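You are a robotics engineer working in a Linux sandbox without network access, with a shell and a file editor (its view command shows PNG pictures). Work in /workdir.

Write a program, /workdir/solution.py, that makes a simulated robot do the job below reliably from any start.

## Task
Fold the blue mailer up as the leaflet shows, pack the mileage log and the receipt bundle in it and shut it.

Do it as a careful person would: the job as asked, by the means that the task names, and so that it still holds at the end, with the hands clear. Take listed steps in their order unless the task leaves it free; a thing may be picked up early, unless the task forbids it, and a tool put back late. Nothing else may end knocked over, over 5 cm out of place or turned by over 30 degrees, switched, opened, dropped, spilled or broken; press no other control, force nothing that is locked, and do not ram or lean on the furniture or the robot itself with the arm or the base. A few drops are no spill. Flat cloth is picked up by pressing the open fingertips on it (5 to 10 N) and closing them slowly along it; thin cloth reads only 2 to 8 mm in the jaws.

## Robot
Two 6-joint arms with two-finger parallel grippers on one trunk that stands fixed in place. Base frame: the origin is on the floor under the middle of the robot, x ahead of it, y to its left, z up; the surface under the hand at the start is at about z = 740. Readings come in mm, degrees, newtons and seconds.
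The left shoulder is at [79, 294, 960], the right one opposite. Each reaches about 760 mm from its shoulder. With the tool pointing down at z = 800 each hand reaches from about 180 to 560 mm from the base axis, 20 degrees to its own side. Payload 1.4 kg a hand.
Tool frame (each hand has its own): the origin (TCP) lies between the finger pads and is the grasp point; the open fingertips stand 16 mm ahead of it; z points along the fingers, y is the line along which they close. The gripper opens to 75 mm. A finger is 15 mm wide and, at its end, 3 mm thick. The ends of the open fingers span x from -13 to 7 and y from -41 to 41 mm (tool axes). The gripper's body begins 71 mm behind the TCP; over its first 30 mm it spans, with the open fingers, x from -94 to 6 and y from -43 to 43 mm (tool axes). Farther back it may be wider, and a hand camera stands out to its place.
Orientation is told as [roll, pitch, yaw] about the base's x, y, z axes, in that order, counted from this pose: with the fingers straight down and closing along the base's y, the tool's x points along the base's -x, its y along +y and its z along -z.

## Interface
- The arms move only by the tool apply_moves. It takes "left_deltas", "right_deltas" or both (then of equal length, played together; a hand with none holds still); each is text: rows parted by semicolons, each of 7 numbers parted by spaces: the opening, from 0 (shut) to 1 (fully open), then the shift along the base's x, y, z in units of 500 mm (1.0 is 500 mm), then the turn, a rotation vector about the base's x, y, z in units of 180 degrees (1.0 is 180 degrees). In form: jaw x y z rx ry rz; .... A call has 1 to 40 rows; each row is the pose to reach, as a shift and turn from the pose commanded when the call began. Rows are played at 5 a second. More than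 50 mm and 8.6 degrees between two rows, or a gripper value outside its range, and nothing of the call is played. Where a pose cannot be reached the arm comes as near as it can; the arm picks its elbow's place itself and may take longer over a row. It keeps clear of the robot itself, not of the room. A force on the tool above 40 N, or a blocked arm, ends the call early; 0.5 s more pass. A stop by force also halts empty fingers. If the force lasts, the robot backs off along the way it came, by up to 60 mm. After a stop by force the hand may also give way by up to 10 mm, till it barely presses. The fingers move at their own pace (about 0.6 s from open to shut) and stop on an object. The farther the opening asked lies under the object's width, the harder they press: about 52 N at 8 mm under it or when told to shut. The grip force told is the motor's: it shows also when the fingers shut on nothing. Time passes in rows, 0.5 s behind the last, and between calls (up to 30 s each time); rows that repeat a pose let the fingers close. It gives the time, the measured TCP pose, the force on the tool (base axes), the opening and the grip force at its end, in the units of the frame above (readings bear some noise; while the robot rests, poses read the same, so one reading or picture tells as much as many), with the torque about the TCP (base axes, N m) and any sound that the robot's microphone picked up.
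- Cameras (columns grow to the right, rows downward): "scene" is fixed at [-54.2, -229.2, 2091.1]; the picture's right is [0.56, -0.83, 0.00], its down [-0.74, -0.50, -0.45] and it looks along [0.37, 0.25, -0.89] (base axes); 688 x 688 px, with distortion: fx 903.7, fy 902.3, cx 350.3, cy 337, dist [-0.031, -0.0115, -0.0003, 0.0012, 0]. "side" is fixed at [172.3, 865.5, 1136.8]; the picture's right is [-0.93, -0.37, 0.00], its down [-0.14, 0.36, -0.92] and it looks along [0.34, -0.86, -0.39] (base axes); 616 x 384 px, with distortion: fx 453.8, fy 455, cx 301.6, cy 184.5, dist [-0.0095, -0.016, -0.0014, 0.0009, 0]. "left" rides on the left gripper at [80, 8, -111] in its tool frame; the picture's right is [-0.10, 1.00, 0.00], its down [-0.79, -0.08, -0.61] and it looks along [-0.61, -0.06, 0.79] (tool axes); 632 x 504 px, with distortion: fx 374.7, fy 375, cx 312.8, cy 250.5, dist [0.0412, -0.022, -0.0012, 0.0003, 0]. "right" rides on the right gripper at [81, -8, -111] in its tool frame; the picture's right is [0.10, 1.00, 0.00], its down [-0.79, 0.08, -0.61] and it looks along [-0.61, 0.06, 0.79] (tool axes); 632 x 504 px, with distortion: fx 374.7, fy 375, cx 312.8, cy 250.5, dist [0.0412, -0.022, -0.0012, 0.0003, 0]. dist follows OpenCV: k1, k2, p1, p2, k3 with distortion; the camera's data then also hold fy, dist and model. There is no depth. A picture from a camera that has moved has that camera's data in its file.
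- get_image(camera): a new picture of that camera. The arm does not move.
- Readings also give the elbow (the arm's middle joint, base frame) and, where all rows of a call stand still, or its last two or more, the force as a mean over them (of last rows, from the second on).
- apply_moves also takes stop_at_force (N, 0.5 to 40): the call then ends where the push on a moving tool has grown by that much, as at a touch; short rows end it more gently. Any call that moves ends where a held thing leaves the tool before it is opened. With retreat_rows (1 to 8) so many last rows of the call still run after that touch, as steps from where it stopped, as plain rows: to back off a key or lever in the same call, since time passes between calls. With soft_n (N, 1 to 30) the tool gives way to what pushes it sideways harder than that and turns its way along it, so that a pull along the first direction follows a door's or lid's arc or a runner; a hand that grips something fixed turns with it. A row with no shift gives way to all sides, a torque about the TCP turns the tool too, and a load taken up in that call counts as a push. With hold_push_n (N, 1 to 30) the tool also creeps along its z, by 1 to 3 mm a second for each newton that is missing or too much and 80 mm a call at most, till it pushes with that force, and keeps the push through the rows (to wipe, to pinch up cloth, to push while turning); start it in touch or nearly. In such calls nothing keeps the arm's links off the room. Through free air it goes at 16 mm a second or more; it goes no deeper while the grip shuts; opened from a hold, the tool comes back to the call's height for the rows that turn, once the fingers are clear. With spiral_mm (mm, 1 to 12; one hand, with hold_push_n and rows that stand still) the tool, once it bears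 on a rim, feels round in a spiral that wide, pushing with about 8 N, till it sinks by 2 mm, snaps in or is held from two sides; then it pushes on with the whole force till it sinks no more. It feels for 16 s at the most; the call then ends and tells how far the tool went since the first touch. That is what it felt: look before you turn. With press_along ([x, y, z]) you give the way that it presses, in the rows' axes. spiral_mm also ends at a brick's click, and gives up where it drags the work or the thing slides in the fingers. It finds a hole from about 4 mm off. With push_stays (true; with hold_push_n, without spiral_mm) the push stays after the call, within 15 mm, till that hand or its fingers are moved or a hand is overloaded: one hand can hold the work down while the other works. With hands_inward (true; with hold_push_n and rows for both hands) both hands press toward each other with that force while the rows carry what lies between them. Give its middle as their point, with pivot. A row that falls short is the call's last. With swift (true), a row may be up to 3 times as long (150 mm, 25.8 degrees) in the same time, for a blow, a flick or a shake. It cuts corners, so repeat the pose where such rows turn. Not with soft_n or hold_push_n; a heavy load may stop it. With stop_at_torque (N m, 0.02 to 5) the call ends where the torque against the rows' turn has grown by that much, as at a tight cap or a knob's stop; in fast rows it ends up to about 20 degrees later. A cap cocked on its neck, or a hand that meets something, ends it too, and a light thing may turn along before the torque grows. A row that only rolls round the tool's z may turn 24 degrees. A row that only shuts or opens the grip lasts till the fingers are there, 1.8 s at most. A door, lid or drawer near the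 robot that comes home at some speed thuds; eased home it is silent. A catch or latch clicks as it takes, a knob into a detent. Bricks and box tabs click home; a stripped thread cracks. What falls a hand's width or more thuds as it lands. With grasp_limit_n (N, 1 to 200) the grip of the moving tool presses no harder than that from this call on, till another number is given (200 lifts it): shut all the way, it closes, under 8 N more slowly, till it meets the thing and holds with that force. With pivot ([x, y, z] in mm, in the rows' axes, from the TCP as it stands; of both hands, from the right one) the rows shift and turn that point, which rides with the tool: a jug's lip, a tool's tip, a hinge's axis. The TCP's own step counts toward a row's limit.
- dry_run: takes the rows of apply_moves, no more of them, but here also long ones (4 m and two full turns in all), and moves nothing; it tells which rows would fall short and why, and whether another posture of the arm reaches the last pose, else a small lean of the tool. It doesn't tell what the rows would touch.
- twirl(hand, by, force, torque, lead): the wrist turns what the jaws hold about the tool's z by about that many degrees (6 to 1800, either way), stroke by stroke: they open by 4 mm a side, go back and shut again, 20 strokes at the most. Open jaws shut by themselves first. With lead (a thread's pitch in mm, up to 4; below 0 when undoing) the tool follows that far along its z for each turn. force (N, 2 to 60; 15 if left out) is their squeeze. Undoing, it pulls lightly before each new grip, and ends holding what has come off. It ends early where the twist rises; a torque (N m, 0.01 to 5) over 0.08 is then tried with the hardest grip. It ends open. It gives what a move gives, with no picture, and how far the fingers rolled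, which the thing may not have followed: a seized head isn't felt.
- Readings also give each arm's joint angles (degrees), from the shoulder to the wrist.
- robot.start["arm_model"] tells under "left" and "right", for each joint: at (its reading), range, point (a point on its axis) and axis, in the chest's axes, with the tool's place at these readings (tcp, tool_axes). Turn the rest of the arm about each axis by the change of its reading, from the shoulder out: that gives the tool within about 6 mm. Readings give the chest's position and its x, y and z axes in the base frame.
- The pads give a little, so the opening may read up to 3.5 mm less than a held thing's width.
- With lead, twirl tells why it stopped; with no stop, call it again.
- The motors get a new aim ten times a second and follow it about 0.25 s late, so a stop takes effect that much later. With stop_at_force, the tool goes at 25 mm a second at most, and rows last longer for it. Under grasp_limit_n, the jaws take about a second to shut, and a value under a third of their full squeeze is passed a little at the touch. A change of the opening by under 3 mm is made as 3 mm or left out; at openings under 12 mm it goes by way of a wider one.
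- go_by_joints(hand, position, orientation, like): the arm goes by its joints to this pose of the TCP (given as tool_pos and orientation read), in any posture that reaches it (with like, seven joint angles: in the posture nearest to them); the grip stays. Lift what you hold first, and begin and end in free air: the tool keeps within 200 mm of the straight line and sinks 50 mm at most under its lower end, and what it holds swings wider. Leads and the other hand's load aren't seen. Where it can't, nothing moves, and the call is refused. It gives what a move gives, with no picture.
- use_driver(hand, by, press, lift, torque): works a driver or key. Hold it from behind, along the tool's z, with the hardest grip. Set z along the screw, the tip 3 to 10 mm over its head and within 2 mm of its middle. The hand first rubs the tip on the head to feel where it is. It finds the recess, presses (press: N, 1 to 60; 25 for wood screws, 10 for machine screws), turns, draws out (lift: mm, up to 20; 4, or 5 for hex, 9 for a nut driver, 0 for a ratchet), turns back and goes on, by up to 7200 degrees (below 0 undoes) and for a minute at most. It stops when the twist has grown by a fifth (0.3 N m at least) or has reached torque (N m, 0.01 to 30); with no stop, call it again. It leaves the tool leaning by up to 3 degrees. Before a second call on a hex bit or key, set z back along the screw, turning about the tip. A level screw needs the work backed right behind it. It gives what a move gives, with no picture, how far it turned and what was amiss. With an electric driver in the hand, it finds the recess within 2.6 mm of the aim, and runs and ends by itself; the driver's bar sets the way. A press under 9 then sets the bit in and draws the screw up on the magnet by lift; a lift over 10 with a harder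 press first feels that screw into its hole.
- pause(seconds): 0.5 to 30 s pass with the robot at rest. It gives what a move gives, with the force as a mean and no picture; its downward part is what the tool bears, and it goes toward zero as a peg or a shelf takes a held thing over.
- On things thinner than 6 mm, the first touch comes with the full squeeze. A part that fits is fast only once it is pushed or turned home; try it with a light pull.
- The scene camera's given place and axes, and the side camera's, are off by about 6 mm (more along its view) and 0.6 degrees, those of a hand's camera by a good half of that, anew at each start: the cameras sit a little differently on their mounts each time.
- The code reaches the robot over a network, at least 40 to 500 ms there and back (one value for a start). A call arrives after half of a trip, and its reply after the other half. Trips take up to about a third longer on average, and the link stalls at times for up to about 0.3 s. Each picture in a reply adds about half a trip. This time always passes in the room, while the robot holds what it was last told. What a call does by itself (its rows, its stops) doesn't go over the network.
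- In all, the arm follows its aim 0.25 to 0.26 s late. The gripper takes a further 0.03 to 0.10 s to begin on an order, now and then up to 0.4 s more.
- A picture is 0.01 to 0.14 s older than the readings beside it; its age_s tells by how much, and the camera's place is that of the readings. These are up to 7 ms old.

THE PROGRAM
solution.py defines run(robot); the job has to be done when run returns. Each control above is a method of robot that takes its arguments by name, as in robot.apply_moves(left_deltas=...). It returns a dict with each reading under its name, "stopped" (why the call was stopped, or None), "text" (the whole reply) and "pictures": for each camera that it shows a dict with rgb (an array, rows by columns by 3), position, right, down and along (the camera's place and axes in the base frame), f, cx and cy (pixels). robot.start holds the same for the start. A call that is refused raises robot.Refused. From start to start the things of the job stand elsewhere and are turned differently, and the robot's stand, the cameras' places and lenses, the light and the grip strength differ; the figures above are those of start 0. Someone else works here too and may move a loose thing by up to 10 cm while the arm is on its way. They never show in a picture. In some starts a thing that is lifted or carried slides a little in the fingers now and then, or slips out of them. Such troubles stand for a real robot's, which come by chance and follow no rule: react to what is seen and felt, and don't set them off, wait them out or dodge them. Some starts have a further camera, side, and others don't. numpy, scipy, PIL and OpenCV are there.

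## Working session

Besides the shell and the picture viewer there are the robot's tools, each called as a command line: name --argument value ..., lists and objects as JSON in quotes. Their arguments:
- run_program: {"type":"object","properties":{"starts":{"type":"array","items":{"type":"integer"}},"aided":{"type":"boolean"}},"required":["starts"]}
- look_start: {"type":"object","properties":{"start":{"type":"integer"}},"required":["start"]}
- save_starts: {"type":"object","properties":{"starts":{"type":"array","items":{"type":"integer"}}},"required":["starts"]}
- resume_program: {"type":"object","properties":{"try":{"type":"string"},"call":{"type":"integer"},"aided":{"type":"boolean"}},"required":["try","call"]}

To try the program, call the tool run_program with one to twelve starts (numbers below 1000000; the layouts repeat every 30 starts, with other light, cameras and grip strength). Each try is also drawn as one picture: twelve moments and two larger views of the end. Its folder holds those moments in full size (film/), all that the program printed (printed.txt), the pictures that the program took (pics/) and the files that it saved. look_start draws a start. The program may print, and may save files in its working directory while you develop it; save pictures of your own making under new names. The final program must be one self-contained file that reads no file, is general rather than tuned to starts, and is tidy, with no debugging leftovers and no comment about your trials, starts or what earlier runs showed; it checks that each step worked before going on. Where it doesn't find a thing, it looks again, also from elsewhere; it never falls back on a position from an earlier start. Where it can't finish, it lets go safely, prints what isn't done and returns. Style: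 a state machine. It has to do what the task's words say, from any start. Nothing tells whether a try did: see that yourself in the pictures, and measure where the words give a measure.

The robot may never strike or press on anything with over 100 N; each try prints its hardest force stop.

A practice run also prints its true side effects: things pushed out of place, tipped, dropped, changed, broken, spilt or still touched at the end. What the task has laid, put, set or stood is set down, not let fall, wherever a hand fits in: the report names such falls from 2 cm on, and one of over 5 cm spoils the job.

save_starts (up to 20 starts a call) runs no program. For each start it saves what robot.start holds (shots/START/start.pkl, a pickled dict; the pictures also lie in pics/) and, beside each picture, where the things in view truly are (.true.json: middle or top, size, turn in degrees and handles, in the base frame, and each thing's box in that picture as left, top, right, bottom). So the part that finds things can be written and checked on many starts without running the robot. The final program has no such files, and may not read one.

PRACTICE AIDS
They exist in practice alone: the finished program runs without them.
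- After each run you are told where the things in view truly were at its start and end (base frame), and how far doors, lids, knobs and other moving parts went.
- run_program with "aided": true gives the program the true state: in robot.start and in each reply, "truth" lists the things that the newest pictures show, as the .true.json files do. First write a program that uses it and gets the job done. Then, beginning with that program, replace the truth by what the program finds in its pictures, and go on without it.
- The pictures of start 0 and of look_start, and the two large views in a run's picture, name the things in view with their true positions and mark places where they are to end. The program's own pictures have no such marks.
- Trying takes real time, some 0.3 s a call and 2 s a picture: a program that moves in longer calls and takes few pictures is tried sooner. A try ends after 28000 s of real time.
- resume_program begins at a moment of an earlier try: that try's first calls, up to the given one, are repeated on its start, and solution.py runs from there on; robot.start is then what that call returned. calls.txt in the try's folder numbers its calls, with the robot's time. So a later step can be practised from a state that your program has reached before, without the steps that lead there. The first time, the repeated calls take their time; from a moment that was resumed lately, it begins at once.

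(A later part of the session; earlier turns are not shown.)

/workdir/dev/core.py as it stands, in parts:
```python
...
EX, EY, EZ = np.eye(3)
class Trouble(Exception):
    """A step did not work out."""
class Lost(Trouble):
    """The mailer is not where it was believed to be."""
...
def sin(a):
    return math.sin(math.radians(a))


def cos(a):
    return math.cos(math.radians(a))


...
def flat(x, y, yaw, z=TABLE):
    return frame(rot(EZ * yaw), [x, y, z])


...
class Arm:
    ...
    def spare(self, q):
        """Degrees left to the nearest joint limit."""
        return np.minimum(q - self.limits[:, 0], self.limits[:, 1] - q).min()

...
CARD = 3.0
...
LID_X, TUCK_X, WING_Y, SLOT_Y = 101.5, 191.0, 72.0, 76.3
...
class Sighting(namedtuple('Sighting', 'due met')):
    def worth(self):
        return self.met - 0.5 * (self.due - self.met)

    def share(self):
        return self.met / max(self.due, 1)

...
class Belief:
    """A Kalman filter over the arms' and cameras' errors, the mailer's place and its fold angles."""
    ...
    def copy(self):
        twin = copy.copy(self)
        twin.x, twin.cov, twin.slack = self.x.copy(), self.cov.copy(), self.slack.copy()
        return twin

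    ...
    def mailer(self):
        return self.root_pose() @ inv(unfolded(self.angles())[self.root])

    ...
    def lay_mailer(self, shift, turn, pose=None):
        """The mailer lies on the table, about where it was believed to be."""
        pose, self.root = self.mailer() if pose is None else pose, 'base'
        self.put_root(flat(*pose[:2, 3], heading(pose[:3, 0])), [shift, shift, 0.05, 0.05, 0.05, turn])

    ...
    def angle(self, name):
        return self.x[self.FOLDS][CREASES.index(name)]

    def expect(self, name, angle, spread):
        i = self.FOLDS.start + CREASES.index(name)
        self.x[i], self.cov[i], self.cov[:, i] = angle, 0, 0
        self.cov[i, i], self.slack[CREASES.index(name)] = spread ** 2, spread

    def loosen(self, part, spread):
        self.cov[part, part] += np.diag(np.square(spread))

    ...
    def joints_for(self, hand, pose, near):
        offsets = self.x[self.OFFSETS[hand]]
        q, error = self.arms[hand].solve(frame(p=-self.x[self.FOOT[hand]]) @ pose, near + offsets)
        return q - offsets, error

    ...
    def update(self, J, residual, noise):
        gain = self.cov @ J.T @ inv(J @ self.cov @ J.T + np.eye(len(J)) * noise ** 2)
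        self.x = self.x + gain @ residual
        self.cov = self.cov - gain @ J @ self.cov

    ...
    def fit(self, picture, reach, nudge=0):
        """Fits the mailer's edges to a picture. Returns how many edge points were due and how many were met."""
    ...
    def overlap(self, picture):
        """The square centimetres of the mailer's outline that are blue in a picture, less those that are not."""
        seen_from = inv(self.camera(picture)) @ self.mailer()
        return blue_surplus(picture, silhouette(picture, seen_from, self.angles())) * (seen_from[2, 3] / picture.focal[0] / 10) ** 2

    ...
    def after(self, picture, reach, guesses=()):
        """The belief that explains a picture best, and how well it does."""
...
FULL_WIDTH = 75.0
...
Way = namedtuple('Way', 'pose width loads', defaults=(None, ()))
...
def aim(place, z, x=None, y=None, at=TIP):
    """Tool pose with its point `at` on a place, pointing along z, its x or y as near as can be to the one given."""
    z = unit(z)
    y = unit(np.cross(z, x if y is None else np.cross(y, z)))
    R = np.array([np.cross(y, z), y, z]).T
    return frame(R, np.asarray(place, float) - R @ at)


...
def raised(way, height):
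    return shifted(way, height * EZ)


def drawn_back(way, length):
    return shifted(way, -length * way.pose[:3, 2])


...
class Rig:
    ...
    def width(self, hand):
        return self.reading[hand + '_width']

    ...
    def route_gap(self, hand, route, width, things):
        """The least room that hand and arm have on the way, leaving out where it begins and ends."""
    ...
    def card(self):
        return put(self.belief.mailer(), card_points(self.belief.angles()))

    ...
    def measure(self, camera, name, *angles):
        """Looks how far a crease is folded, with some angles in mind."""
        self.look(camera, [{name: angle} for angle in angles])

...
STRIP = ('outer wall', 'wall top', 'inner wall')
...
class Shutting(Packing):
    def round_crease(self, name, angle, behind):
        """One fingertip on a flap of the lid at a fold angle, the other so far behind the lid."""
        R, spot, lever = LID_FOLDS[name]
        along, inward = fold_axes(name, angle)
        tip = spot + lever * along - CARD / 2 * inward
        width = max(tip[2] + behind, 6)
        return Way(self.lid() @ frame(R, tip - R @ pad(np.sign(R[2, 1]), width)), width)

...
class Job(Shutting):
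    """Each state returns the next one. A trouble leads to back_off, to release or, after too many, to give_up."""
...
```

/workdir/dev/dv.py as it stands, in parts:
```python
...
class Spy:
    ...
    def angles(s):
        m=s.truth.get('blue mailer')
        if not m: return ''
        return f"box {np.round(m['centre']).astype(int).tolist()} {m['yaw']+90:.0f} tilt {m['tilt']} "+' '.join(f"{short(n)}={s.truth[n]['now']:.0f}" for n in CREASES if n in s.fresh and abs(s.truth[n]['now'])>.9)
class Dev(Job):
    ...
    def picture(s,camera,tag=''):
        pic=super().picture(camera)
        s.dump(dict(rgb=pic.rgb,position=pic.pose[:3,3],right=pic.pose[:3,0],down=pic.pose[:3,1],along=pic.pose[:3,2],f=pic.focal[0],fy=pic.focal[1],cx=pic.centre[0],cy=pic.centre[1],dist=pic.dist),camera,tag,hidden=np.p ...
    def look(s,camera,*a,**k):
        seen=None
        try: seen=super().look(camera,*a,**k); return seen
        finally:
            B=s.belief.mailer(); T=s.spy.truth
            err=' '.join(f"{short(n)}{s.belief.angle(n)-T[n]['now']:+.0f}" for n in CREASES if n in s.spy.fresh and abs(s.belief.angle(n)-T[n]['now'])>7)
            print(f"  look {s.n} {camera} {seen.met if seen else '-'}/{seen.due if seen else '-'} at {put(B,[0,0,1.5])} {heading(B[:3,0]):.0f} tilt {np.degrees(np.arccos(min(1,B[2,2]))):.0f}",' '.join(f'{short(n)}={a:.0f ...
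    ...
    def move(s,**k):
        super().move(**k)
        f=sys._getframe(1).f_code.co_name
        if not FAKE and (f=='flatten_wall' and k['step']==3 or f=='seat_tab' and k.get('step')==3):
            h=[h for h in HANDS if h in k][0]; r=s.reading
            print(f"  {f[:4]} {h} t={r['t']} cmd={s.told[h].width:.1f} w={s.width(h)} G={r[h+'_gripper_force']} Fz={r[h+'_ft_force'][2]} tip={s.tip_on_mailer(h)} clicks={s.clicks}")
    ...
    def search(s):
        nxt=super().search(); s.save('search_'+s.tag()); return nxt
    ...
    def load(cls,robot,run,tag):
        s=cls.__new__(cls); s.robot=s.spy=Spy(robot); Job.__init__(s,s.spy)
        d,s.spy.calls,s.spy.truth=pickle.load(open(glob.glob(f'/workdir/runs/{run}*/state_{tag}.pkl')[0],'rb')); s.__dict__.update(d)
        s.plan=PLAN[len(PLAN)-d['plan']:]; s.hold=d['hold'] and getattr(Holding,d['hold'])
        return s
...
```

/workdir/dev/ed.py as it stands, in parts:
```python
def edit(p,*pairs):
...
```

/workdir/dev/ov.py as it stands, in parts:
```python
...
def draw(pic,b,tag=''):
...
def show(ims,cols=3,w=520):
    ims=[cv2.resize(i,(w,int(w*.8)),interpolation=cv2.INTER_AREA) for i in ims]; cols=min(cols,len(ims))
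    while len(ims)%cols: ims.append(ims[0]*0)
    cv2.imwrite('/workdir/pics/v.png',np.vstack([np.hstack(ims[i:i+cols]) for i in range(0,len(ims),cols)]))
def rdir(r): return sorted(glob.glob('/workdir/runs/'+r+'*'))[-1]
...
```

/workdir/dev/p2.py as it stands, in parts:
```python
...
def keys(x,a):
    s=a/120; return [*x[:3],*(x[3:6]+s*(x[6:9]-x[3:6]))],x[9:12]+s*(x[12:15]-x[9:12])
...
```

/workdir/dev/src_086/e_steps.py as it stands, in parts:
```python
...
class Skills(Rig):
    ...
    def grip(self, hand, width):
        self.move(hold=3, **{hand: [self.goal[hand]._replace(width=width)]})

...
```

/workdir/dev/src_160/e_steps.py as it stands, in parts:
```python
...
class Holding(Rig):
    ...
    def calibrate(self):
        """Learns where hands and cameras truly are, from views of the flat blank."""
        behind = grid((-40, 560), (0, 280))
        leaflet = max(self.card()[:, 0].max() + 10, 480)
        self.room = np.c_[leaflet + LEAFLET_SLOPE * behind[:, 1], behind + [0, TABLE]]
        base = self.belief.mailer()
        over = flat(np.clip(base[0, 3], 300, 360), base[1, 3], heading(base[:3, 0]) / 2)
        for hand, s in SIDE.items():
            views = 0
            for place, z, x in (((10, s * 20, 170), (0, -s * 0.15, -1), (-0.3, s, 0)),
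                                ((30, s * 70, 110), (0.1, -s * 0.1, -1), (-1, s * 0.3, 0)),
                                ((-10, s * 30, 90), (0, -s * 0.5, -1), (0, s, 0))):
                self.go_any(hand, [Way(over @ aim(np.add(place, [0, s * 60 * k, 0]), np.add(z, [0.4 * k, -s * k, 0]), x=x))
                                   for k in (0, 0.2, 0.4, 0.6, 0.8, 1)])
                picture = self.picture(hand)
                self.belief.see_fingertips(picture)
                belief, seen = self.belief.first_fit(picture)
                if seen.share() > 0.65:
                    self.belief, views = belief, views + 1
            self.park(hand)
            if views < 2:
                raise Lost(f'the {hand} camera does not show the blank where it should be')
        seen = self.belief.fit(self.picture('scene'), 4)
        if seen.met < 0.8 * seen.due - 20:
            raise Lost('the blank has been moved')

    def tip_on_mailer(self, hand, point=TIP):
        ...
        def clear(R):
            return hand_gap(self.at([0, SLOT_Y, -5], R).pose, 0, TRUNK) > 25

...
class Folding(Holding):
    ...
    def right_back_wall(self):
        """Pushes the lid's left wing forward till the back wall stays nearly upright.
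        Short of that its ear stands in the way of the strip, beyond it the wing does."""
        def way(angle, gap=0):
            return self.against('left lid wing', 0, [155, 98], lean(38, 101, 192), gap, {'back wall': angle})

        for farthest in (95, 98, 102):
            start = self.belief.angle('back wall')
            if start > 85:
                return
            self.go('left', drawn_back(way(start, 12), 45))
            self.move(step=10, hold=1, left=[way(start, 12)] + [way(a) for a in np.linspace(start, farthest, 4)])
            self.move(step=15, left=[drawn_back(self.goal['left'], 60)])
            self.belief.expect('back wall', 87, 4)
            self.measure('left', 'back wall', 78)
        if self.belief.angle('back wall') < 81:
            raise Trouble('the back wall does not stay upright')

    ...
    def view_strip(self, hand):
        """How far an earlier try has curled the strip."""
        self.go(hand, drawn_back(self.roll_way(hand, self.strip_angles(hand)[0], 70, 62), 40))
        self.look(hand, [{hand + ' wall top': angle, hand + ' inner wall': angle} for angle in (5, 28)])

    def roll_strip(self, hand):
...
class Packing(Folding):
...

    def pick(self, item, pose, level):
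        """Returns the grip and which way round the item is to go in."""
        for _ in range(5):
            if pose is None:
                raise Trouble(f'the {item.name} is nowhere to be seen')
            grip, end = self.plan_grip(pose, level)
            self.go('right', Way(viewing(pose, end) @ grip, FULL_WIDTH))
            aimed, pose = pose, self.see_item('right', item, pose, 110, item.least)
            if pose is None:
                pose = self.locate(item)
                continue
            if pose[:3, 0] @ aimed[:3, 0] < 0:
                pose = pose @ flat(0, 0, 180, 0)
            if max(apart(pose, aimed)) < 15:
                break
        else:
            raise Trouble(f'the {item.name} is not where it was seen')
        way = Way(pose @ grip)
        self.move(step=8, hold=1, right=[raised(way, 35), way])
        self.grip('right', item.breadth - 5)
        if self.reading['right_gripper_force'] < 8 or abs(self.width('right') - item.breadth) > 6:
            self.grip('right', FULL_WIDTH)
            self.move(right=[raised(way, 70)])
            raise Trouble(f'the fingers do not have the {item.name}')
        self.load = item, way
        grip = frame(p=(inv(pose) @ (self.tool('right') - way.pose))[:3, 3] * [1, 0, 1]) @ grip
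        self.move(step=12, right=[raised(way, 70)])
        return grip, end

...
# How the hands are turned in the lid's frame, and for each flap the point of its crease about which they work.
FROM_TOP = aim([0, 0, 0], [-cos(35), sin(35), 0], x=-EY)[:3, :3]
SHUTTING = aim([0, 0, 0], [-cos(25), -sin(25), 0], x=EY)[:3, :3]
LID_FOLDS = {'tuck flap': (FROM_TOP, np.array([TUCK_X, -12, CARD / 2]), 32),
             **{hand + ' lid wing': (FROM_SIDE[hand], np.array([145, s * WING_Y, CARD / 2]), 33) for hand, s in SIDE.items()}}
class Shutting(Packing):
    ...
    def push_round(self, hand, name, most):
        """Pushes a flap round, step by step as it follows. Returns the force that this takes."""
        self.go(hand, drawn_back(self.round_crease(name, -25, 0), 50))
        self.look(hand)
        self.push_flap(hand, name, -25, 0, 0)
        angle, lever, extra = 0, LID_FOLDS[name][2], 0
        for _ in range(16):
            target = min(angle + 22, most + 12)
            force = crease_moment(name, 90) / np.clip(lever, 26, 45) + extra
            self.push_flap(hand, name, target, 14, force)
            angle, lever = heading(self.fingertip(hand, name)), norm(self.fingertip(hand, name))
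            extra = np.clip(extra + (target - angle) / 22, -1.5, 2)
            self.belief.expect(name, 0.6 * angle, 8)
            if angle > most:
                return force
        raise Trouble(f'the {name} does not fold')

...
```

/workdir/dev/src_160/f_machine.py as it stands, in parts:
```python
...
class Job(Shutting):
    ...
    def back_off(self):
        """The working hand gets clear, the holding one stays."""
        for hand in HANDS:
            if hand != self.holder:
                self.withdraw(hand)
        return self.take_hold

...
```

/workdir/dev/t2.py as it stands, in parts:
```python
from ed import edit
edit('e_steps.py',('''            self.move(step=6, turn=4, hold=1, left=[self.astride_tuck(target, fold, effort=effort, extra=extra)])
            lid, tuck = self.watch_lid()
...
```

View /workdir/pics/v.png

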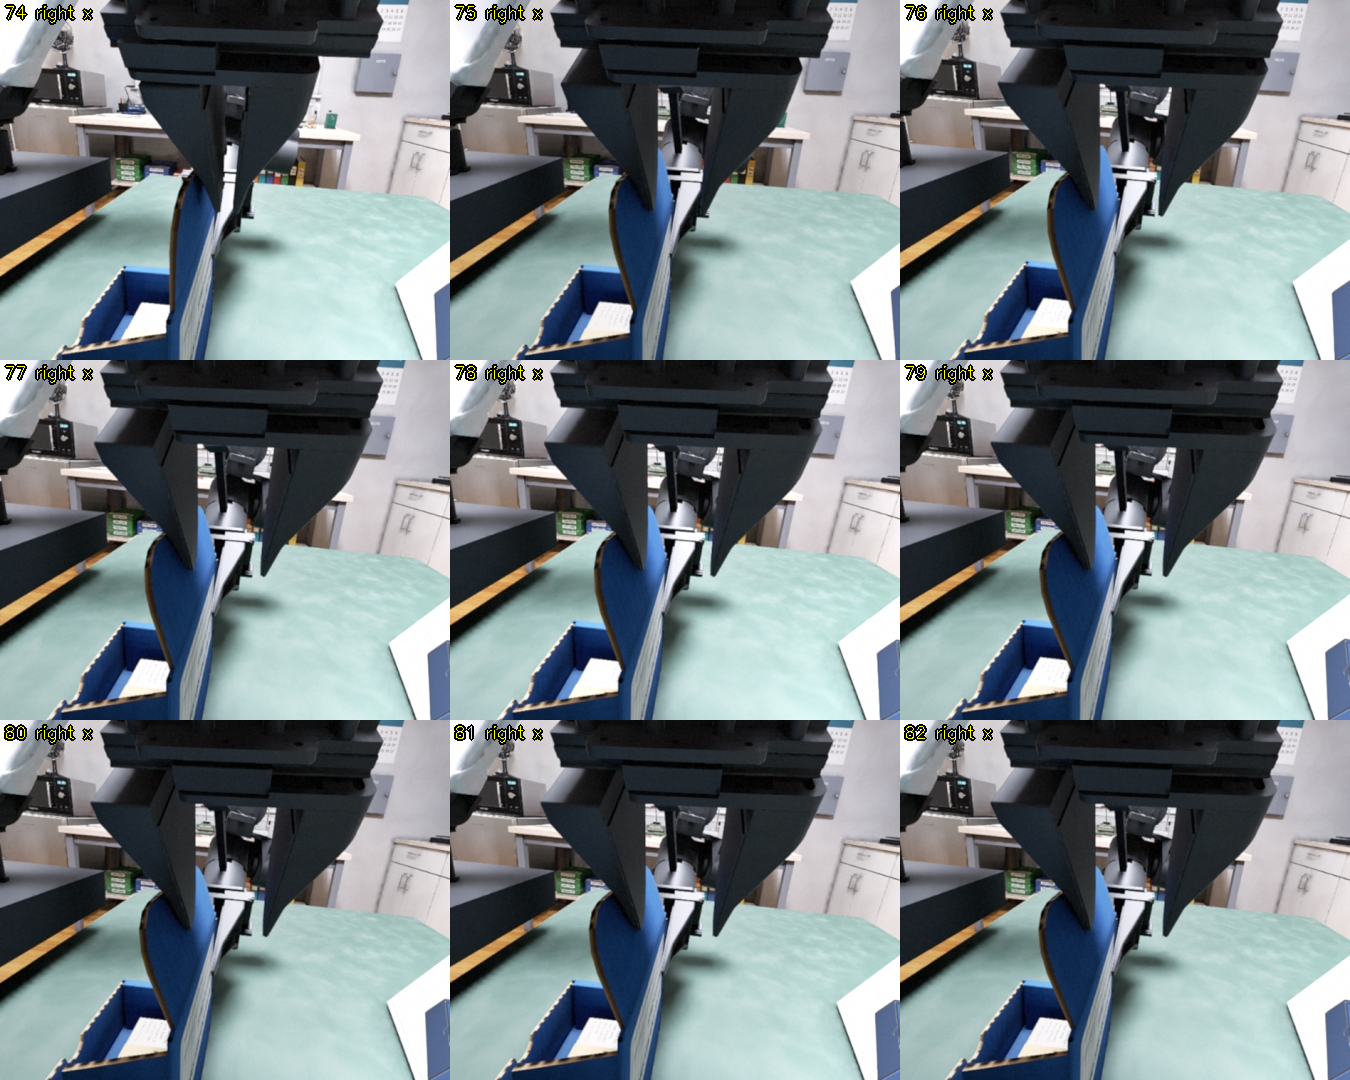

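```bash
cd /workdir/dev; cat > t32.py <<'E'
from dv import *
d,_,T=pickle.load(open('/workdir/runs/160_start68/state_pre_tuck_301.pkl','rb'))
g=Job.__new__(Job); g.__dict__.update(d)
way=drawn_back(g.round_crease('tuck flap',-25,0),50)
print(way.pose[:3,3], g.belief.angles()['tuck flap'], g.belief.mailer()[:3,3])
q,err=g.belief.joints_for('right',way.pose,g.told['right'].joints); print(q,err,g.arms['right'].spare(q), g.told['right'].joints)
print(g.route_gap('right',[g.told['right'].joints,q],6,np.vstack([g.card(),g.room])))
d,_,T=pickle.load(open('/workdir/runs/160_start68/state_pre_tuck.pkl','rb'))
g.__dict__.update(d)
way=drawn_back(g.round_crease('tuck flap',-25,0),50)
q,err=g.belief.joints_for('right',way.pose,g.told['right'].joints); print(way.pose[:3,3],q,err,g.arms['right'].spare(q)); print(g.arms['right'].__dict__.keys()); print(getattr(g.arms['right'],'range',getattr(g.arms['right'],'limits',None)))
E
python3 t32.py; cd ..; for s in 83 84; do echo == $s; sed -n '/^CP pre_llock/,/^\[llock/p' runs/160_start$s/log.txt | head -34 | cut -c1-250 | sed 's/look \([0-9]*\) \([a-z]*\) \([0-9/]*\) at .* tilt [0-9]* fw\(.*\)| TRUE box.*tilt [0-9]* /look \1 \2 \3 fw\4 | TRUE /'; done
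```

```text
[441.9  95.2 968. ] 19.430881536123668 [363.8 136.7 741.3]
[ 39.2  55.7  30.3  78.2  61.4 -49. ] 16.91547037205387 9.783847870176132 [-32.    6.7 104.1  74.1  90.6  -1.1]
16.0
[422.3  90.6 968.1] [ 40.6  53.1  33.4  75.4  63.8 -44.7] 0.025015192777922135 12.61178672208861
dict_keys(['at', 'limits', 'points', 'axes', 'tool'])
[[-148.  173.]
 [ -88.  118.]
 [   2.  175.]
 [ -88.   88.]
 [   2.  178.]
 [-118.  118.]]
== 83
CP pre_llock call 112 t 263.9
  look 30 left 155/174 fw=88 bw=94 lfe=93 lbe=87 low=39 rbe=-29  | TRUE fw=89 bw=93 l=2 lfe=93 llw=1 liw=1 rbe=-27 
  flat left t=298.8 cmd=6.0 w=5.1 G=0.1 Fz=-1.4 tip=[-18.5  81.8  32.1] clicks=0
  flat left t=303.9 cmd=6.0 w=5.1 G=0.0 Fz=-0.8 tip=[-19.   81.2  32.1] clicks=0
  flat left t=308.5 cmd=6.0 w=5.1 G=0.0 Fz=-0.9 tip=[-19.2  81.9  31.6] clicks=0
!! llock work work>work>lock_wall>seat_tab>flatten_wall call 127 snap 31
[TROUBLE] t=308 box [398, 200, 741] -2 tilt 0 fw=88 bw=85 lfe=93 lbe=88 low=80 lwt=6 liw=21 rbe=-27
CP trouble131 call 131 t 308.5
Trouble in trying to lock the left side: the jaws do not flatten the wall
CP pre_llock_135 call 135 t 316.9
  look 35 left 107/141 fw=87 bw=86 lfe=97 lbe=86 low=52 lwt=55 liw=56 rbe=-27  | TRUE fw=88 bw=85 lfe=93 low=51 lwt=5 liw=20 rbe=-27 | ERR lwt+51 liw+37
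  flat left t=339.8 cmd=6.0 w=6.7 G=5.9 Fz=5.0 tip=[-20.2  79.8  35.6] clicks=0
   >> 343.9 ['stopped in row 7 (left hand): LEFT']
  flat left t=346.3 cmd=6.0 w=5.4 G=29.1 Fz=3.6 tip=[-19.6  80.   35.8] clicks=0
   >> 350.5 ['stopped in row 8 (left hand): LEFT']
  flat left t=352.8 cmd=6.0 w=5.1 G=41.2 Fz=6.1 tip=[-19.   80.1  36.2] clicks=0
!! llock work work>work>lock_wall>seat_tab>flatten_wall call 152 snap 36
[TROUBLE] t=353 box [402, 202, 742] -2 tilt 0 fw=86 bw=85 lfe=90 lbe=90 low=90 liw=6 rbe=-27
CP trouble156 call 156 t 352.8
Trouble in trying to lock the left side: the jaws do not flatten the wall
CP pre_llock_161 call 161 t 362.2
  look 40 left 182/190 fw=85 bw=86 lfe=93 lbe=89 low=52 lwt=12 liw=9 rbe=-27  | TRUE fw=86 bw=85 lfe=90 lbe=88 low=51 lwt=4 liw=18 rbe=-27 | ERR lwt+8 liw-10
  flat left t=389.1 cmd=6.0 w=8.6 G=21.5 Fz=-6.1 tip=[-18.   85.2  26.1] clicks=0
  seat left t=394.4 cmd=10.0 w=10.6 G=4.5 Fz=3.6 tip=[-12.8  84.   16.6] clicks=0
  seat left t=399.5 cmd=9.3 w=9.6 G=4.0 Fz=3.8 tip=[-13.5  86.7  16. ] clicks=0
  seat left t=405.1 cmd=8.6 w=9.0 G=6.6 Fz=5.5 tip=[-13.9  86.2  18.3] clicks=0
  flat left t=408.5 cmd=6.0 w=8.6 G=21.1 Fz=-6.4 tip=[-18.4  88.9  25.2] clicks=0
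   >> 411.8 ['stopped in row 3 (left hand): LEFT']
   >> 417.4 ['stopped in row 10 (left hand): LEFT']
  seat left t=419.7 cmd=9.6 w=9.6 G=3.7 Fz=4.8 tip=[-9.1 87.3 16.5] clicks=0
   >> 424.4 ['stopped in row 3 (left hand): LEFT']
  seat left t=428.2 cmd=8.9 w=9.9 G=3.8 Fz=3.1 tip=[-11.2  88.1  16.3] clicks=0
  seat left t=433.6 cmd=8.0 w=9.3 G=7.0 Fz=8.2 tip=[-13.2  88.1  18.3] clicks=0
  flat left t=437.0 cmd=6.0 w=8.6 G=27.3 Fz=-5.1 tip=[-18.   89.7  25.5] clicks=0
== 84
CP pre_llock call 113 t 276.4
  look 30 left 164/190 fw=87 bw=94 lfe=90 lbe=86 low=39 rbe=-33  | TRUE fw=88 bw=93 l=2 lfe=93 llw=1 liw=1 rbe=-30 
  flat left t=312.3 cmd=6.0 w=6.3 G=0.0 Fz=-0.4 tip=[-17.5  81.6  31.8] clicks=0
  flat left t=316.3 cmd=6.0 w=6.7 G=0.0 Fz=-0.5 tip=[-17.7  81.5  31.4] clicks=0
  flat left t=321.2 cmd=6.0 w=6.3 G=0.1 Fz=-1.1 tip=[-18.2  81.9  31.2] clicks=0
!! llock work work>work>lock_wall>seat_tab>flatten_wall call 128 snap 31
[TROUBLE] t=321 box [390, 201, 741] -2 tilt 0 fw=88 bw=88 lfe=92 lbe=88 low=75 lwt=10 liw=21 rbe=-30
CP trouble132 call 132 t 321.2
Trouble in trying to lock the left side: the jaws do not flatten the wall
CP pre_llock_136 call 136 t 330.8
  look 35 left 88/120 fw=86 bw=89 lfe=89 lbe=87 low=47 lwt=65 liw=64 rbe=-33  | TRUE fw=88 bw=88 lfe=92 low=45 lwt=8 liw=18 rbe=-30 | ERR lwt+56 liw+46
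  flat left t=355.4 cmd=6.0 w=7.0 G=7.5 Fz=6.7 tip=[-17.5  82.1  37. ] clicks=0
   >> 360.7 ['stopped in row 7 (left hand): LEFT']
  flat left t=363.6 cmd=6.0 w=5.9 G=13.3 Fz=2.2 tip=[-16.   83.2  37.6] clicks=0
   >> 368.0 ['stopped in row 7 (left hand): LEFT']
  flat left t=370.9 cmd=6.0 w=5.9 G=17.2 Fz=3.2 tip=[-15.1  84.2  37.8] clicks=0
!! llock work work>work>lock_wall>seat_tab>flatten_wall call 153 snap 36
[TROUBLE] t=371 box [393, 208, 742] -1 tilt 0 fw=87 bw=88 lfe=90 lbe=90 low=90 lwt=2 liw=6 rbe=-30
CP trouble157 call 157 t 370.9
Trouble in trying to lock the left side: the jaws do not flatten the wall
CP pre_llock_162 call 162 t 381.7
  look 40 left 148/167 fw=85 bw=89 lfe=87 lbe=88 low=52 lwt=11 liw=12 rbe=-33  | TRUE fw=87 bw=88 lfe=90 lbe=88 low=51 lwt=8 liw=17 rbe=-30 
  flat left t=409.8 cmd=6.0 w=8.5 G=33.9 Fz=-5.9 tip=[-18.2  85.7  27.5] clicks=0
   >> 415.5 ['heard: click']
  seat left t=415.5 cmd=10.0 w=9.6 G=1.7 Fz=3.5 tip=[-9.  85.6 16.4] clicks=1
[llock] t=425 box [387, 217, 741] 0 tilt 0 fw=90 bw=89 l=-1 lfe=89 lbe=89 low=90 lwt=94 liw=85
```

```bash
cd /workdir; cat > dev/t33.py <<'E'
import glob,re
for r in ('142','152','159','160'):
  for f in sorted(glob.glob(f'/workdir/runs/{r}_*/log.txt')):
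    L=open(f).read().split('\n'); out=[]; on=False
    for l in L:
        if l.startswith('CP pre_lraise'): on=True
        if not on: continue
        if l.startswith('[lraise') or l.startswith('  look') or l.startswith('[rbw'):
            t=l.split('TRUE')[-1]; m=re.search(r' bw=(\d+)',t); b=re.search(r' bw=(\d+)',l.split('TRUE')[0]) if 'TRUE' in l else None
            lid=re.search(r' l=(-?\d+)',t)
            out.append((l[1:7] if l[0]=='[' else l.split()[2][0])+':'+(b[1]+'/' if b else '')+(m[1] if m else '?')+(f'({lid[1]})' if lid else ''))
        if l.startswith('!!'): out.append('FAIL'); break
        if l.startswith('[llock'): out.append('ok'); break
    print(f.split('/')[-2],' '.join(out[2:]))
E
python3 dev/t33.py
```

```text
142_start33 l:77/76 lraise:76 l:89/89(1) rbw] t:89(1) ok
142_start35 l:77/78 lraise:78 l:90/90(1) rbw] t:90(1) ok
142_start39 l:75/77 lraise:77 l:91/91 rbw] t:91 ok
142_start45 l:79/79 lraise:79 l:92/91 rbw] t:91 ok
142_start47 l:79/78 lraise:78 l:91/90(1) rbw] t:90(1) ok
142_start48 l:80/80 lraise:80 l:93/92(1) rbw] t:92(1) ok
142_start49 l:73/73 lraise:73 l:91/90(1) rbw] t:90(1) ok
142_start50 l:79/80 lraise:80 l:92/92(1) rbw] t:92(1) ok
142_start51 l:78/78 lraise:78 l:91/91 rbw] t:91 ok
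142_start52 l:77/77 lraise:77 l:88/87(1) rbw] t:87(1) ok
142_start53 l:80/80 lraise:80 l:92/91 rbw] t:91 ok
142_start54 l:82/82 lraise:82 l:92/91 rbw] t:91 ok
152_start55 l:77/77 lraise:77 l:88/87(1) rbw] t:87(1) ok
152_start56 l:75/74 lraise:74 l:90/89(1) rbw] t:89(1) ok
152_start57 l:77/77 lraise:77 l:91/90(1) rbw] t:90(1) ok
152_start58 l:77/77 lraise:77 l:91/90 rbw] t:90 ok
152_start59 l:83/83 lraise:83 l:92/92 rbw] t:92 ok
152_start60 l:78/78 lraise:78 l:91/90 rbw] t:90 ok
152_start61 l:77/76 lraise:76 l:89/88 rbw] t:88 ok
152_start62 l:80/80 lraise:80 l:90/90 rbw] t:90 ok
152_start63 l:78/79 lraise:79 l:90/90(1) rbw] t:90(1) ok
152_start64 
152_start65 l:79/79 lraise:79 l:91/91 rbw] t:91 ok
152_start66 l:76/77 lraise:77 l:91/90 rbw] t:90 ok
159_start67 l:80/79 lraise:79 l:91/91 rbw] t:91 ok
159_start68 l:77/77 lraise:77 l:91/90(1) rbw] t:90(1) ok
159_start69 l:73/73 lraise:73 l:90/90 rbw] t:90 ok
159_start70 l:76/76 lraise:76 l:91/90(1) rbw] t:90(1) ok
159_start71 l:75/76 lraise:76 l:91/90 rbw] t:90 ok
159_start72 l:81/81 lraise:81 l:93/93(1) rbw] t:93(1) FAIL
159_start73 l:79/78 lraise:78 l:90/90(1) rbw] t:90(1) ok
159_start74 
159_start75 l:78/78 lraise:78 l:89/89(1) rbw] t:89(1) ok
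159_start76 l:79/79 lraise:79 l:90/90 rbw] t:90 ok
159_start77 l:77/77 lraise:77 l:89/88(1) rbw] t:88(1) ok
159_start78 l:77/77 lraise:77 l:92/92(1) rbw] t:92(1) ok
160_start160 l:80/80 lraise:80 l:91/90(1) ok
160_start67 l:78/78 lraise:78 l:92/91(1) ok
160_start68 l:79/79 lraise:79 l:91/91 ok
160_start72 l:79/80 lraise:80 l:93/93(1) FAIL
160_start74 
160_start79 l:79/79 lraise:79 l:92/91 ok
160_start80 l:79/80 lraise:80 l:92/92(1) ok
160_start81 l:79/78 lraise:78 l:93/92(1) ok
160_start82 l:78/77 lraise:77 l:90/90(1) ok
160_start83 l:79/79 lraise:79 l:94/93(2) FAIL
160_start84 l:81/80 lraise:80 l:94/93(2) FAIL
160_start85 l:77/77 lraise:77 l:89/88 ok
```

```bash
cd /workdir; sed -n '/^CP pre_llock/,/^\[llock/p' runs/160_start72/log.txt | grep 'look\|TROUBLE\|flat\|seat' | cut -c1-250 | sed 's/look \([0-9]*\) \([a-z]*\) \([0-9/]*\) at .* tilt [0-9]* fw\(.*\)| TRUE box.*tilt [0-9]* /look \1 \2 \3 fw\4 | TRUE /'; cd dev; cat > t34.py <<'E'
from ov import *
ims=[]
for r,n in (('160_start83',35),('160_start84',35),('160_start83',40),('160_start72',35)):
    run=rdir(r); p,pic,b=load(run,n); T=p['truth']
    print(r,n,[round(T['left '+k]['now']) for k in STRIP],[round(b.angle('left '+k)) for k in STRIP])
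    for g in ({},{'left wall top':5,'left inner wall':5},{'left wall top':8,'left inner wall':20},{'left wall top':28,'left inner wall':28}):
        v=b.copy(); v.loosen(v.PLACE,[3,3,0,0,0,1.8]); v.loosen(v.FOLDS,v.slack)
        for k,a in g.items(): v.expect(k,a,7)
        s=v.fit(pic,35); print('  ',list(g.values()),s,s.worth(),round(v.overlap(pic),1),[round(v.angle('left '+k)) for k in STRIP])
        if n==35 and r[-2:]=='83' : ims.append(draw(pic,v,str(list(g.values()))))
show(ims[:3],3,480)
E
python3 t34.py
```

```text
  look 30 left 141/156 fw=88 bw=93 lfe=91 lbe=91 low=41 rbe=-36  | TRUE fw=88 bw=93 l=1 lfe=93 llw=1 liw=1 rbe=-31 
[TROUBLE] t=316 box [391, 207, 741] -1 tilt 0 fw=88 bw=89 lfe=93 lbe=83 low=35 lwt=85 liw=39 rbe=-31
  look 35 left 105/119 fw=86 bw=89 lfe=88 lbe=90 low=41 lwt=41 liw=42 rbe=-36  | TRUE fw=87 bw=89 lfe=93 low=42 lwt=49 liw=34 rbe=-31 | ERR lwt-8 liw+8
  flat left t=354.4 cmd=6.0 w=8.7 G=27.9 Fz=-7.0 tip=[-21.3  90.6  24.7] clicks=0
  seat left t=361.4 cmd=10.0 w=9.7 G=5.0 Fz=7.4 tip=[-11.8  90.6  18.6] clicks=1
160_start83 35 [51, 5, 20] [48, 52, 52]
   [] Sighting(due=140, met=np.int64(38)) -13.0 212.2 [76, 53, 53]
   [5, 5] Sighting(due=139, met=np.int64(37)) -14.0 179.8 [48, 5, 5]
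   [8, 20] Sighting(due=156, met=np.int64(119)) 100.5 271.4 [52, 6, 17]
   [28, 28] Sighting(due=169, met=np.int64(59)) 4.0 217.0 [71, 26, 27]
160_start84 35 [45, 8, 18] [48, 52, 52]
   [] Sighting(due=145, met=np.int64(36)) -18.5 211.8 [72, 49, 52]
   [5, 5] Sighting(due=164, met=np.int64(52)) -4.0 186.1 [57, 7, 7]
   [8, 20] Sighting(due=165, met=np.int64(52)) -4.5 187.0 [57, 2, 12]
   [28, 28] Sighting(due=161, met=np.int64(37)) -25.0 198.1 [63, 26, 26]
160_start83 40 [51, 4, 18] [48, 52, 52]
   [] Sighting(due=163, met=np.int64(128)) 110.5 259.6 [52, 54, 55]
   [5, 5] Sighting(due=186, met=np.int64(178)) 174.0 270.0 [52, 12, 9]
   [8, 20] Sighting(due=182, met=np.int64(174)) 170.0 270.1 [53, 6, 15]
   [28, 28] Sighting(due=182, met=np.int64(175)) 171.5 269.9 [52, 13, 9]
160_start72 35 [42, 49, 34] [48, 52, 52]
   [] Sighting(due=139, met=np.int64(42)) -6.5 183.2 [73, 49, 56]
   [5, 5] Sighting(due=144, met=np.int64(40)) -12.0 168.5 [67, 4, 3]
   [8, 20] Sighting(due=142, met=np.int64(33)) -21.5 168.5 [59, 9, 20]
   [28, 28] Sighting(due=135, met=np.int64(38)) -10.5 192.4 [70, 27, 29]
```

View /workdir/pics/v.png

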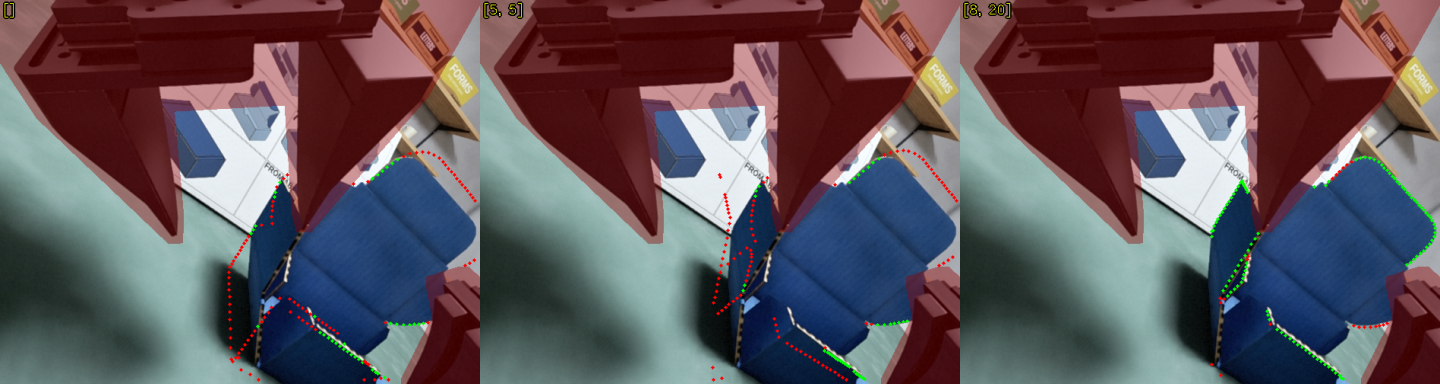

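```bash
cd /workdir; sed -n '/^class Arm/,$p' src/a_geom.py | sed -n '/def solve/,/def give/p'; sed -n '/^CP pre_bundle/,/^\[bundle/p' runs/160_start72/log.txt | grep -v '^CP' | cut -c1-150 | head -30
```

```text
    def solve(self, pose, near):
        """Joint angles for a pose, and what is left of the error."""
        best = self.descend(pose, near)
        for swing in (-60, 60):
            if best[1] > 0.5:
                best = min(best, self.descend(pose, np.array([near[0], 10, 120, swing, 45, 0])), key=lambda found: found[1])
        return best

    def descend(self, pose, q):
        for _ in range(40):
            M, points, axes = self.chain(q)
            error = np.r_[pose[:3, 3] - M[:3, 3], 200 * np.radians(rotvec(pose[:3, :3] @ M[:3, :3].T))]
            if np.abs(error).max() < 0.03:
                break
            J = np.vstack([np.cross(axes, M[:3, 3] - points).T, 200 * axes.T])
            step = np.degrees(np.linalg.solve(J.T @ J + 25 * np.eye(6), J.T @ error))
            q = np.clip(q + step * min(1, 25 / np.abs(step).max()), *self.limits.T)
        return q, norm(error)

    def spare(self, q):
        """Degrees left to the nearest joint limit."""
        return np.minimum(q - self.limits[:, 0], self.limits[:, 1] - q).min()

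    def give(self, q, force, at):
  item 69 scene receipt [-5.9  0.8  0. ]  in box 
  item 70 right receipt [-7.9  4.8  0. ]  in box 
!! bundle work work>work>pack>pick call 268 snap 71
[TROUBLE] t=660 box [348, 139, 742] 2 tilt 0 fw=89 bw=89 l=-2 tf=-1 low=90 lwt=94 liw=85 row=90 rwt=95
Trouble in trying to pack the receipt bundle: the fingers do not have the receipt bundle
  item 75 scene receipt [ 5.7 -0.7  0. ]  in box 
  item 76 right receipt [-0.3 -2.7  0. ]  in box 
!! bundle work work>work>pack>pick call 281 snap 77
[TROUBLE] t=685 box [348, 139, 742] 2 tilt 0 fw=89 bw=89 l=-2 tf=-1 low=90 lwt=94 liw=85 row=90 rwt=95
Trouble in trying to pack the receipt bundle: the fingers do not have the receipt bundle
  item 81 scene receipt [-5.2  1.7  0. ]  in box 
  item 82 right receipt [-7.3  3.3  0. ]  in box 
!! bundle work work>work>pack>pick call 294 snap 83
[TROUBLE] t=709 box [348, 139, 742] 2 tilt 0 fw=89 bw=89 l=-2 tf=-1 low=90 lwt=94 liw=85 row=90 rwt=95
Trouble in trying to pack the receipt bundle: the fingers do not have the receipt bundle
  item 87 scene receipt [ 5.7 -1.7  0. ]  in box 
  item 88 right receipt [-0.3 -3.7  0. ]  in box 
  look 89 scene 131/151 at [350.4 135.9 741.5] 2 tilt 0 fw=87 bw=89 lfe=90 lbe=90 low=90 lwt=91 liw=86 rfe=90 rbe=90 row=90 rwt=93 riw=87 | TRUE box [
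  look 90 right 22/32 at [347.9 140.2 741.5] 2 tilt 0 fw=87 bw=89 lfe=90 lbe=90 low=90 lwt=91 liw=86 rfe=90 rbe=90 row=90 rwt=93 riw=87 | TRUE box [34
  item 91 right receipt [-1.7  0.7  0.1]  in box [-4.9  4.2 79. ]
  held 91 receipt moved [6. 0. 0.] truth in new frame [-1.7  0.7 -4.9] 
  item 92 right receipt [ 0.8 -2.1  0. ]  in box [ 1.2  2.9 27. ]
[bundle] t=758 box [351, 138, 742] 4 tilt 0 fw=89 bw=89 l=-2 tf=-1 lfe=89 low=90 lwt=94 liw=85 rwt=95 riw=84
```

```bash
cd /workdir/dev; python3 - <<'E'
import pickle,glob,numpy as np
for n in (69,70,71,73,75,76,77,81,82,83,87,88,91):
    p=pickle.load(open(glob.glob(f'/workdir/runs/160_start72/snap_{n:03d}_*.pkl')[0],'rb')); t=p['truth']['receipt bundle']; r=p['read']
    print(n,p['cam'],t['centre'],t['yaw'],t.get('size'),r['right_tool_pos'],r['right_orientation'],r['right_width'],r['right_gripper_force'])
E
grep -n 'ITEMS\|^Item' -A2 ../src/c_witems.py | head -12; cd ..; python3 dev/sheet.py -r 160_start72 -s 70 88 -c right -n 4 -w 380
```

```text
69 scene [604.0, -232.0, 752.0] 93.0 [100.0, 50.0, 16.0] [277.8, -434.5, 953.3] [-0.2, -0.8, -31.6] 57.3 0.1
70 right [604.0, -232.0, 752.0] 93.0 [100.0, 50.0, 16.0] [601.8, -267.9, 831.8] [-10.2, -15.1, 92.4] 75.0 0.1
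71 scene [607.0, -232.0, 752.0] 94.0 [100.0, 50.0, 16.0] [596.1, -241.2, 833.1] [-9.5, -15.5, 92.7] 75.0 0.1
73 right [607.0, -232.0, 752.0] 94.0 [100.0, 50.0, 16.0] [596.1, -241.2, 833.1] [-9.5, -15.5, 92.7] 75.0 0.1
75 scene [607.0, -232.0, 752.0] 94.0 [100.0, 50.0, 16.0] [277.5, -428.8, 952.9] [0.4, -0.7, -31.7] 75.0 0.1
76 right [607.0, -232.0, 752.0] 94.0 [100.0, 50.0, 16.0] [605.6, -203.2, 832.2] [11.4, -13.9, -88.6] 75.0 0.2
77 scene [612.0, -232.0, 752.0] 94.0 [100.0, 50.0, 16.0] [604.4, -226.8, 832.7] [10.8, -14.3, -88.8] 75.0 0.1
81 scene [612.0, -232.0, 752.0] 94.0 [100.0, 50.0, 16.0] [276.1, -433.0, 952.6] [-0.1, -0.6, -32.3] 75.0 0.2
82 right [612.0, -232.0, 752.0] 94.0 [100.0, 50.0, 16.0] [610.3, -267.4, 831.7] [-10.1, -14.8, 96.3] 75.0 0.1
83 scene [616.0, -231.0, 752.0] 95.0 [100.0, 50.0, 16.0] [607.3, -240.9, 836.2] [-10.1, -15.4, 92.8] 75.0 0.1
87 scene [616.0, -231.0, 752.0] 95.0 [100.0, 50.0, 16.0] [276.7, -429.1, 953.0] [0.4, -0.7, -31.6] 75.0 0.0
88 right [616.0, -231.0, 752.0] 95.0 [100.0, 50.0, 16.0] [613.9, -201.1, 833.5] [11.3, -13.9, -88.4] 75.0 0.0
91 right [343.0, 143.0, 819.0] -89.0 [100.0, 50.0, 16.0] [339.0, 135.2, 842.1] [-1.6, -15.8, 90.3] 49.8 56.3
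9:Item = namedtuple('Item', 'name breadth least least_packed marks')
10:ITEMS = [
11-    Item('mileage log', 52, 0.43, 0.28,
12-         [(GREEN, 0.3, (u, s * 26), (0, s), 16) for u in (-39, -6, 27) for s in (1, -1)]
/workdir/runs/160_start72
```

View /workdir/pics/v.png

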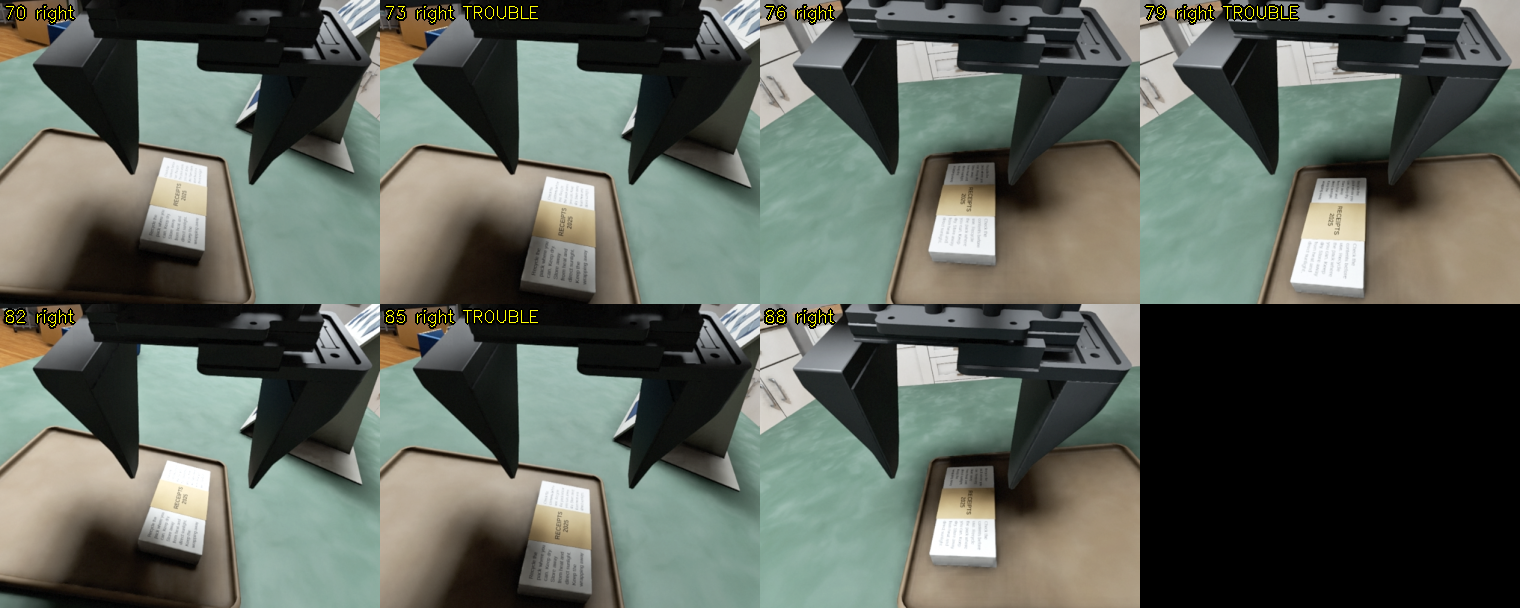

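```bash
cd /workdir/dev; cat ed.py; cat > e1.py <<'E'
from ed import edit
edit('e_steps.py',
("""        seen = self.belief.fit(self.picture('scene'), 4)
        if seen.met < 0.8 * seen.due - 20:
            raise Lost('the blank has been moved')
""","""        belief = self.belief.copy()
        seen = belief.fit(self.picture('scene'), 4)
        if seen.share() > 0.72:
            self.belief = belief
        elif seen.due > 80:
            raise Lost('the blank has been moved')
"""),
("""        for farthest in (95, 98, 102):
            start = self.belief.angle('back wall')
            if start > 85:
                return
""","""        farthest = 91
        for _ in range(4):
            start = self.belief.angle('back wall')
            if start > 87:
                return
"""),
("""            self.measure('left', 'back wall', 78)
        if self.belief.angle('back wall') < 81:""","""            self.measure('left', 'back wall', 78)
            farthest += min(6, 90 - self.belief.angle('back wall'))
        if self.belief.angle('back wall') < 83:"""),
("""        self.look(hand, [{hand + ' wall top': angle, hand + ' inner wall': angle} for angle in (5, 28)])
""","""        self.belief.loosen(Belief.FOLDS, self.belief.slack)
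        for _ in range(2):
            self.look(hand, [{hand + ' wall top': top, hand + ' inner wall': inner}
                             for top, inner in ((5, 5), (8, 20), (28, 28), (50, 35))])
"""),
("""        way = Way(pose @ grip)
        self.move(step=8, hold=1, right=[raised(way, 35), way])
        self.grip('right', item.breadth - 5)
        if self.reading['right_gripper_force'] < 8 or abs(self.width('right') - item.breadth) > 6:
            self.grip('right', FULL_WIDTH)
            self.move(right=[raised(way, 70)])
            raise Trouble(f'the fingers do not have the {item.name}')
        self.load = item, way
""","""        way = self.grasp(item, Way(pose @ grip))
        self.load = item, way
"""),
("""    def pick(self, item, pose, level):
""","""    def grasp(self, item, aimed):
        \"\"\"Shuts the fingers on an item, lower down if they slide over it. Returns the way in which they have it.\"\"\"
        self.move(step=8, right=[raised(aimed, 35)])
        for depth in (0, 4, 8):
            way = raised(aimed, -depth)
            self.move(step=8, hold=1, right=[way])
            self.grip('right', item.breadth - 5)
            if self.reading['right_gripper_force'] > 8 and abs(self.width('right') - item.breadth) < 6:
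                return way
            self.grip('right', FULL_WIDTH)
        self.move(right=[raised(aimed, 70)])
        raise Trouble(f'the fingers do not have the {item.name}')

    def pick(self, item, pose, level):
"""),
("np.array([TUCK_X, -12, CARD / 2]), 32)","np.array([TUCK_X, -12, CARD / 2]), 38)"),
("FROM_TOP = aim([0, 0, 0], [-cos(35), sin(35), 0], x=-EY)","FROM_TOP = aim([0, 0, 0], [-cos(42), sin(42), 0], x=-EY)"),
("-1.5, 2)\n            self.belief.expect(name, 0.6 * angle, 8)","-1.5, 3)\n            self.belief.expect(name, 0.6 * angle, 8)"),
)
edit('f_machine.py',
('''        """The working hand gets clear, the holding one stays."""
''','''        """The working hand gets clear. The holding one stays, and no longer braces against it."""
        if self.holder:
            way = self.goal[self.holder]
            self.move(**{self.holder: [way._replace(loads=[load for load in way.loads if not load[0][:2].any()])]})
'''))
E
python3 e1.py; python3 mk.py; cat > t32.py <<'E'
from dv import *
d,_,T=pickle.load(open('/workdir/runs/160_start68/state_pre_tuck.pkl','rb'))
g=Job.__new__(Job); g.__dict__.update(d)
for yaw in (-10,-3,4):
  o=[]
  for x in range(330,390,8):
    g.belief.lay_mailer(1,1,flat(x,140,yaw)); g.belief.expect('back wall',90,1)
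    e=[]
    for way in (drawn_back(g.round_crease('tuck flap',-25,0),50),g.round_crease('tuck flap',-25,0),g.round_crease('tuck flap',80,14)):
        q,err=g.belief.joints_for('right',way.pose,g.told['right'].joints); e.append((err,g.arms['right'].spare(q)))
    o.append(f'{x}:{max(a for a,b in e):.0f}/{min(b for a,b in e):.0f}')
  print(yaw,*o)
E
python3 t32.py; cat > t34.py <<'E'
from ov import *
for r,n in (('160_start83',35),('160_start84',35),('160_start83',40),('160_start72',35),('160_start84',40)):
    run=rdir(r); p,pic,b=load(run,n); T=p['truth']
    print(r,n,[round(T['left '+k]['now']) for k in STRIP],end=' ')
    b.loosen(b.FOLDS,b.slack)
    for _ in range(2):
        b,s=b.after(pic,25,[{'left wall top': top, 'left inner wall': inner} for top, inner in ((5, 5), (8, 20), (28, 28), (50, 35))])
        print(s.met,s.due,[round(b.angle('left '+k)) for k in STRIP],end=' ')
    print()
E
python3 t34.py
```

```text
def edit(p,*pairs):
    p='/workdir/src/'+p; s=open(p).read()
    for a,b in pairs:
        if isinstance(a,tuple):
            assert s.count(a[0])==1,(p,a,s.count(a[0])); i=s.index(a[0]); j=s.index(a[1],i) if a[1] else len(s); s=s[:i]+b+s[j:]
        else:
            assert s.count(a)==1,(p,a,s.count(a)); s=s.replace(a,b)
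    open(p,'w').write(s)
-10 330:0/45 338:0/44 346:0/43 354:0/42 362:0/40 370:0/39 378:0/38 386:0/36
-3 330:0/39 338:0/37 346:0/36 354:0/35 362:0/33 370:0/31 378:0/30 386:0/28
4 330:0/31 338:0/29 346:0/27 354:0/25 362:0/23 370:0/21 378:0/18 386:0/13
160_start83 35 [51, 5, 20] 107 140 [52, 50, 52] 153 159 [52, 13, 9] 
160_start84 35 [45, 8, 18] 91 125 [47, 66, 65] 137 155 [46, 12, 12] 
160_start83 40 [51, 4, 18] 178 186 [52, 12, 9] 182 189 [52, 14, 7] 
160_start72 35 [42, 49, 34] 108 118 [41, 40, 43] 109 117 [41, 41, 42] 
160_start84 40 [51, 8, 17] 159 171 [52, 12, 11] 153 166 [52, 13, 11] 
```

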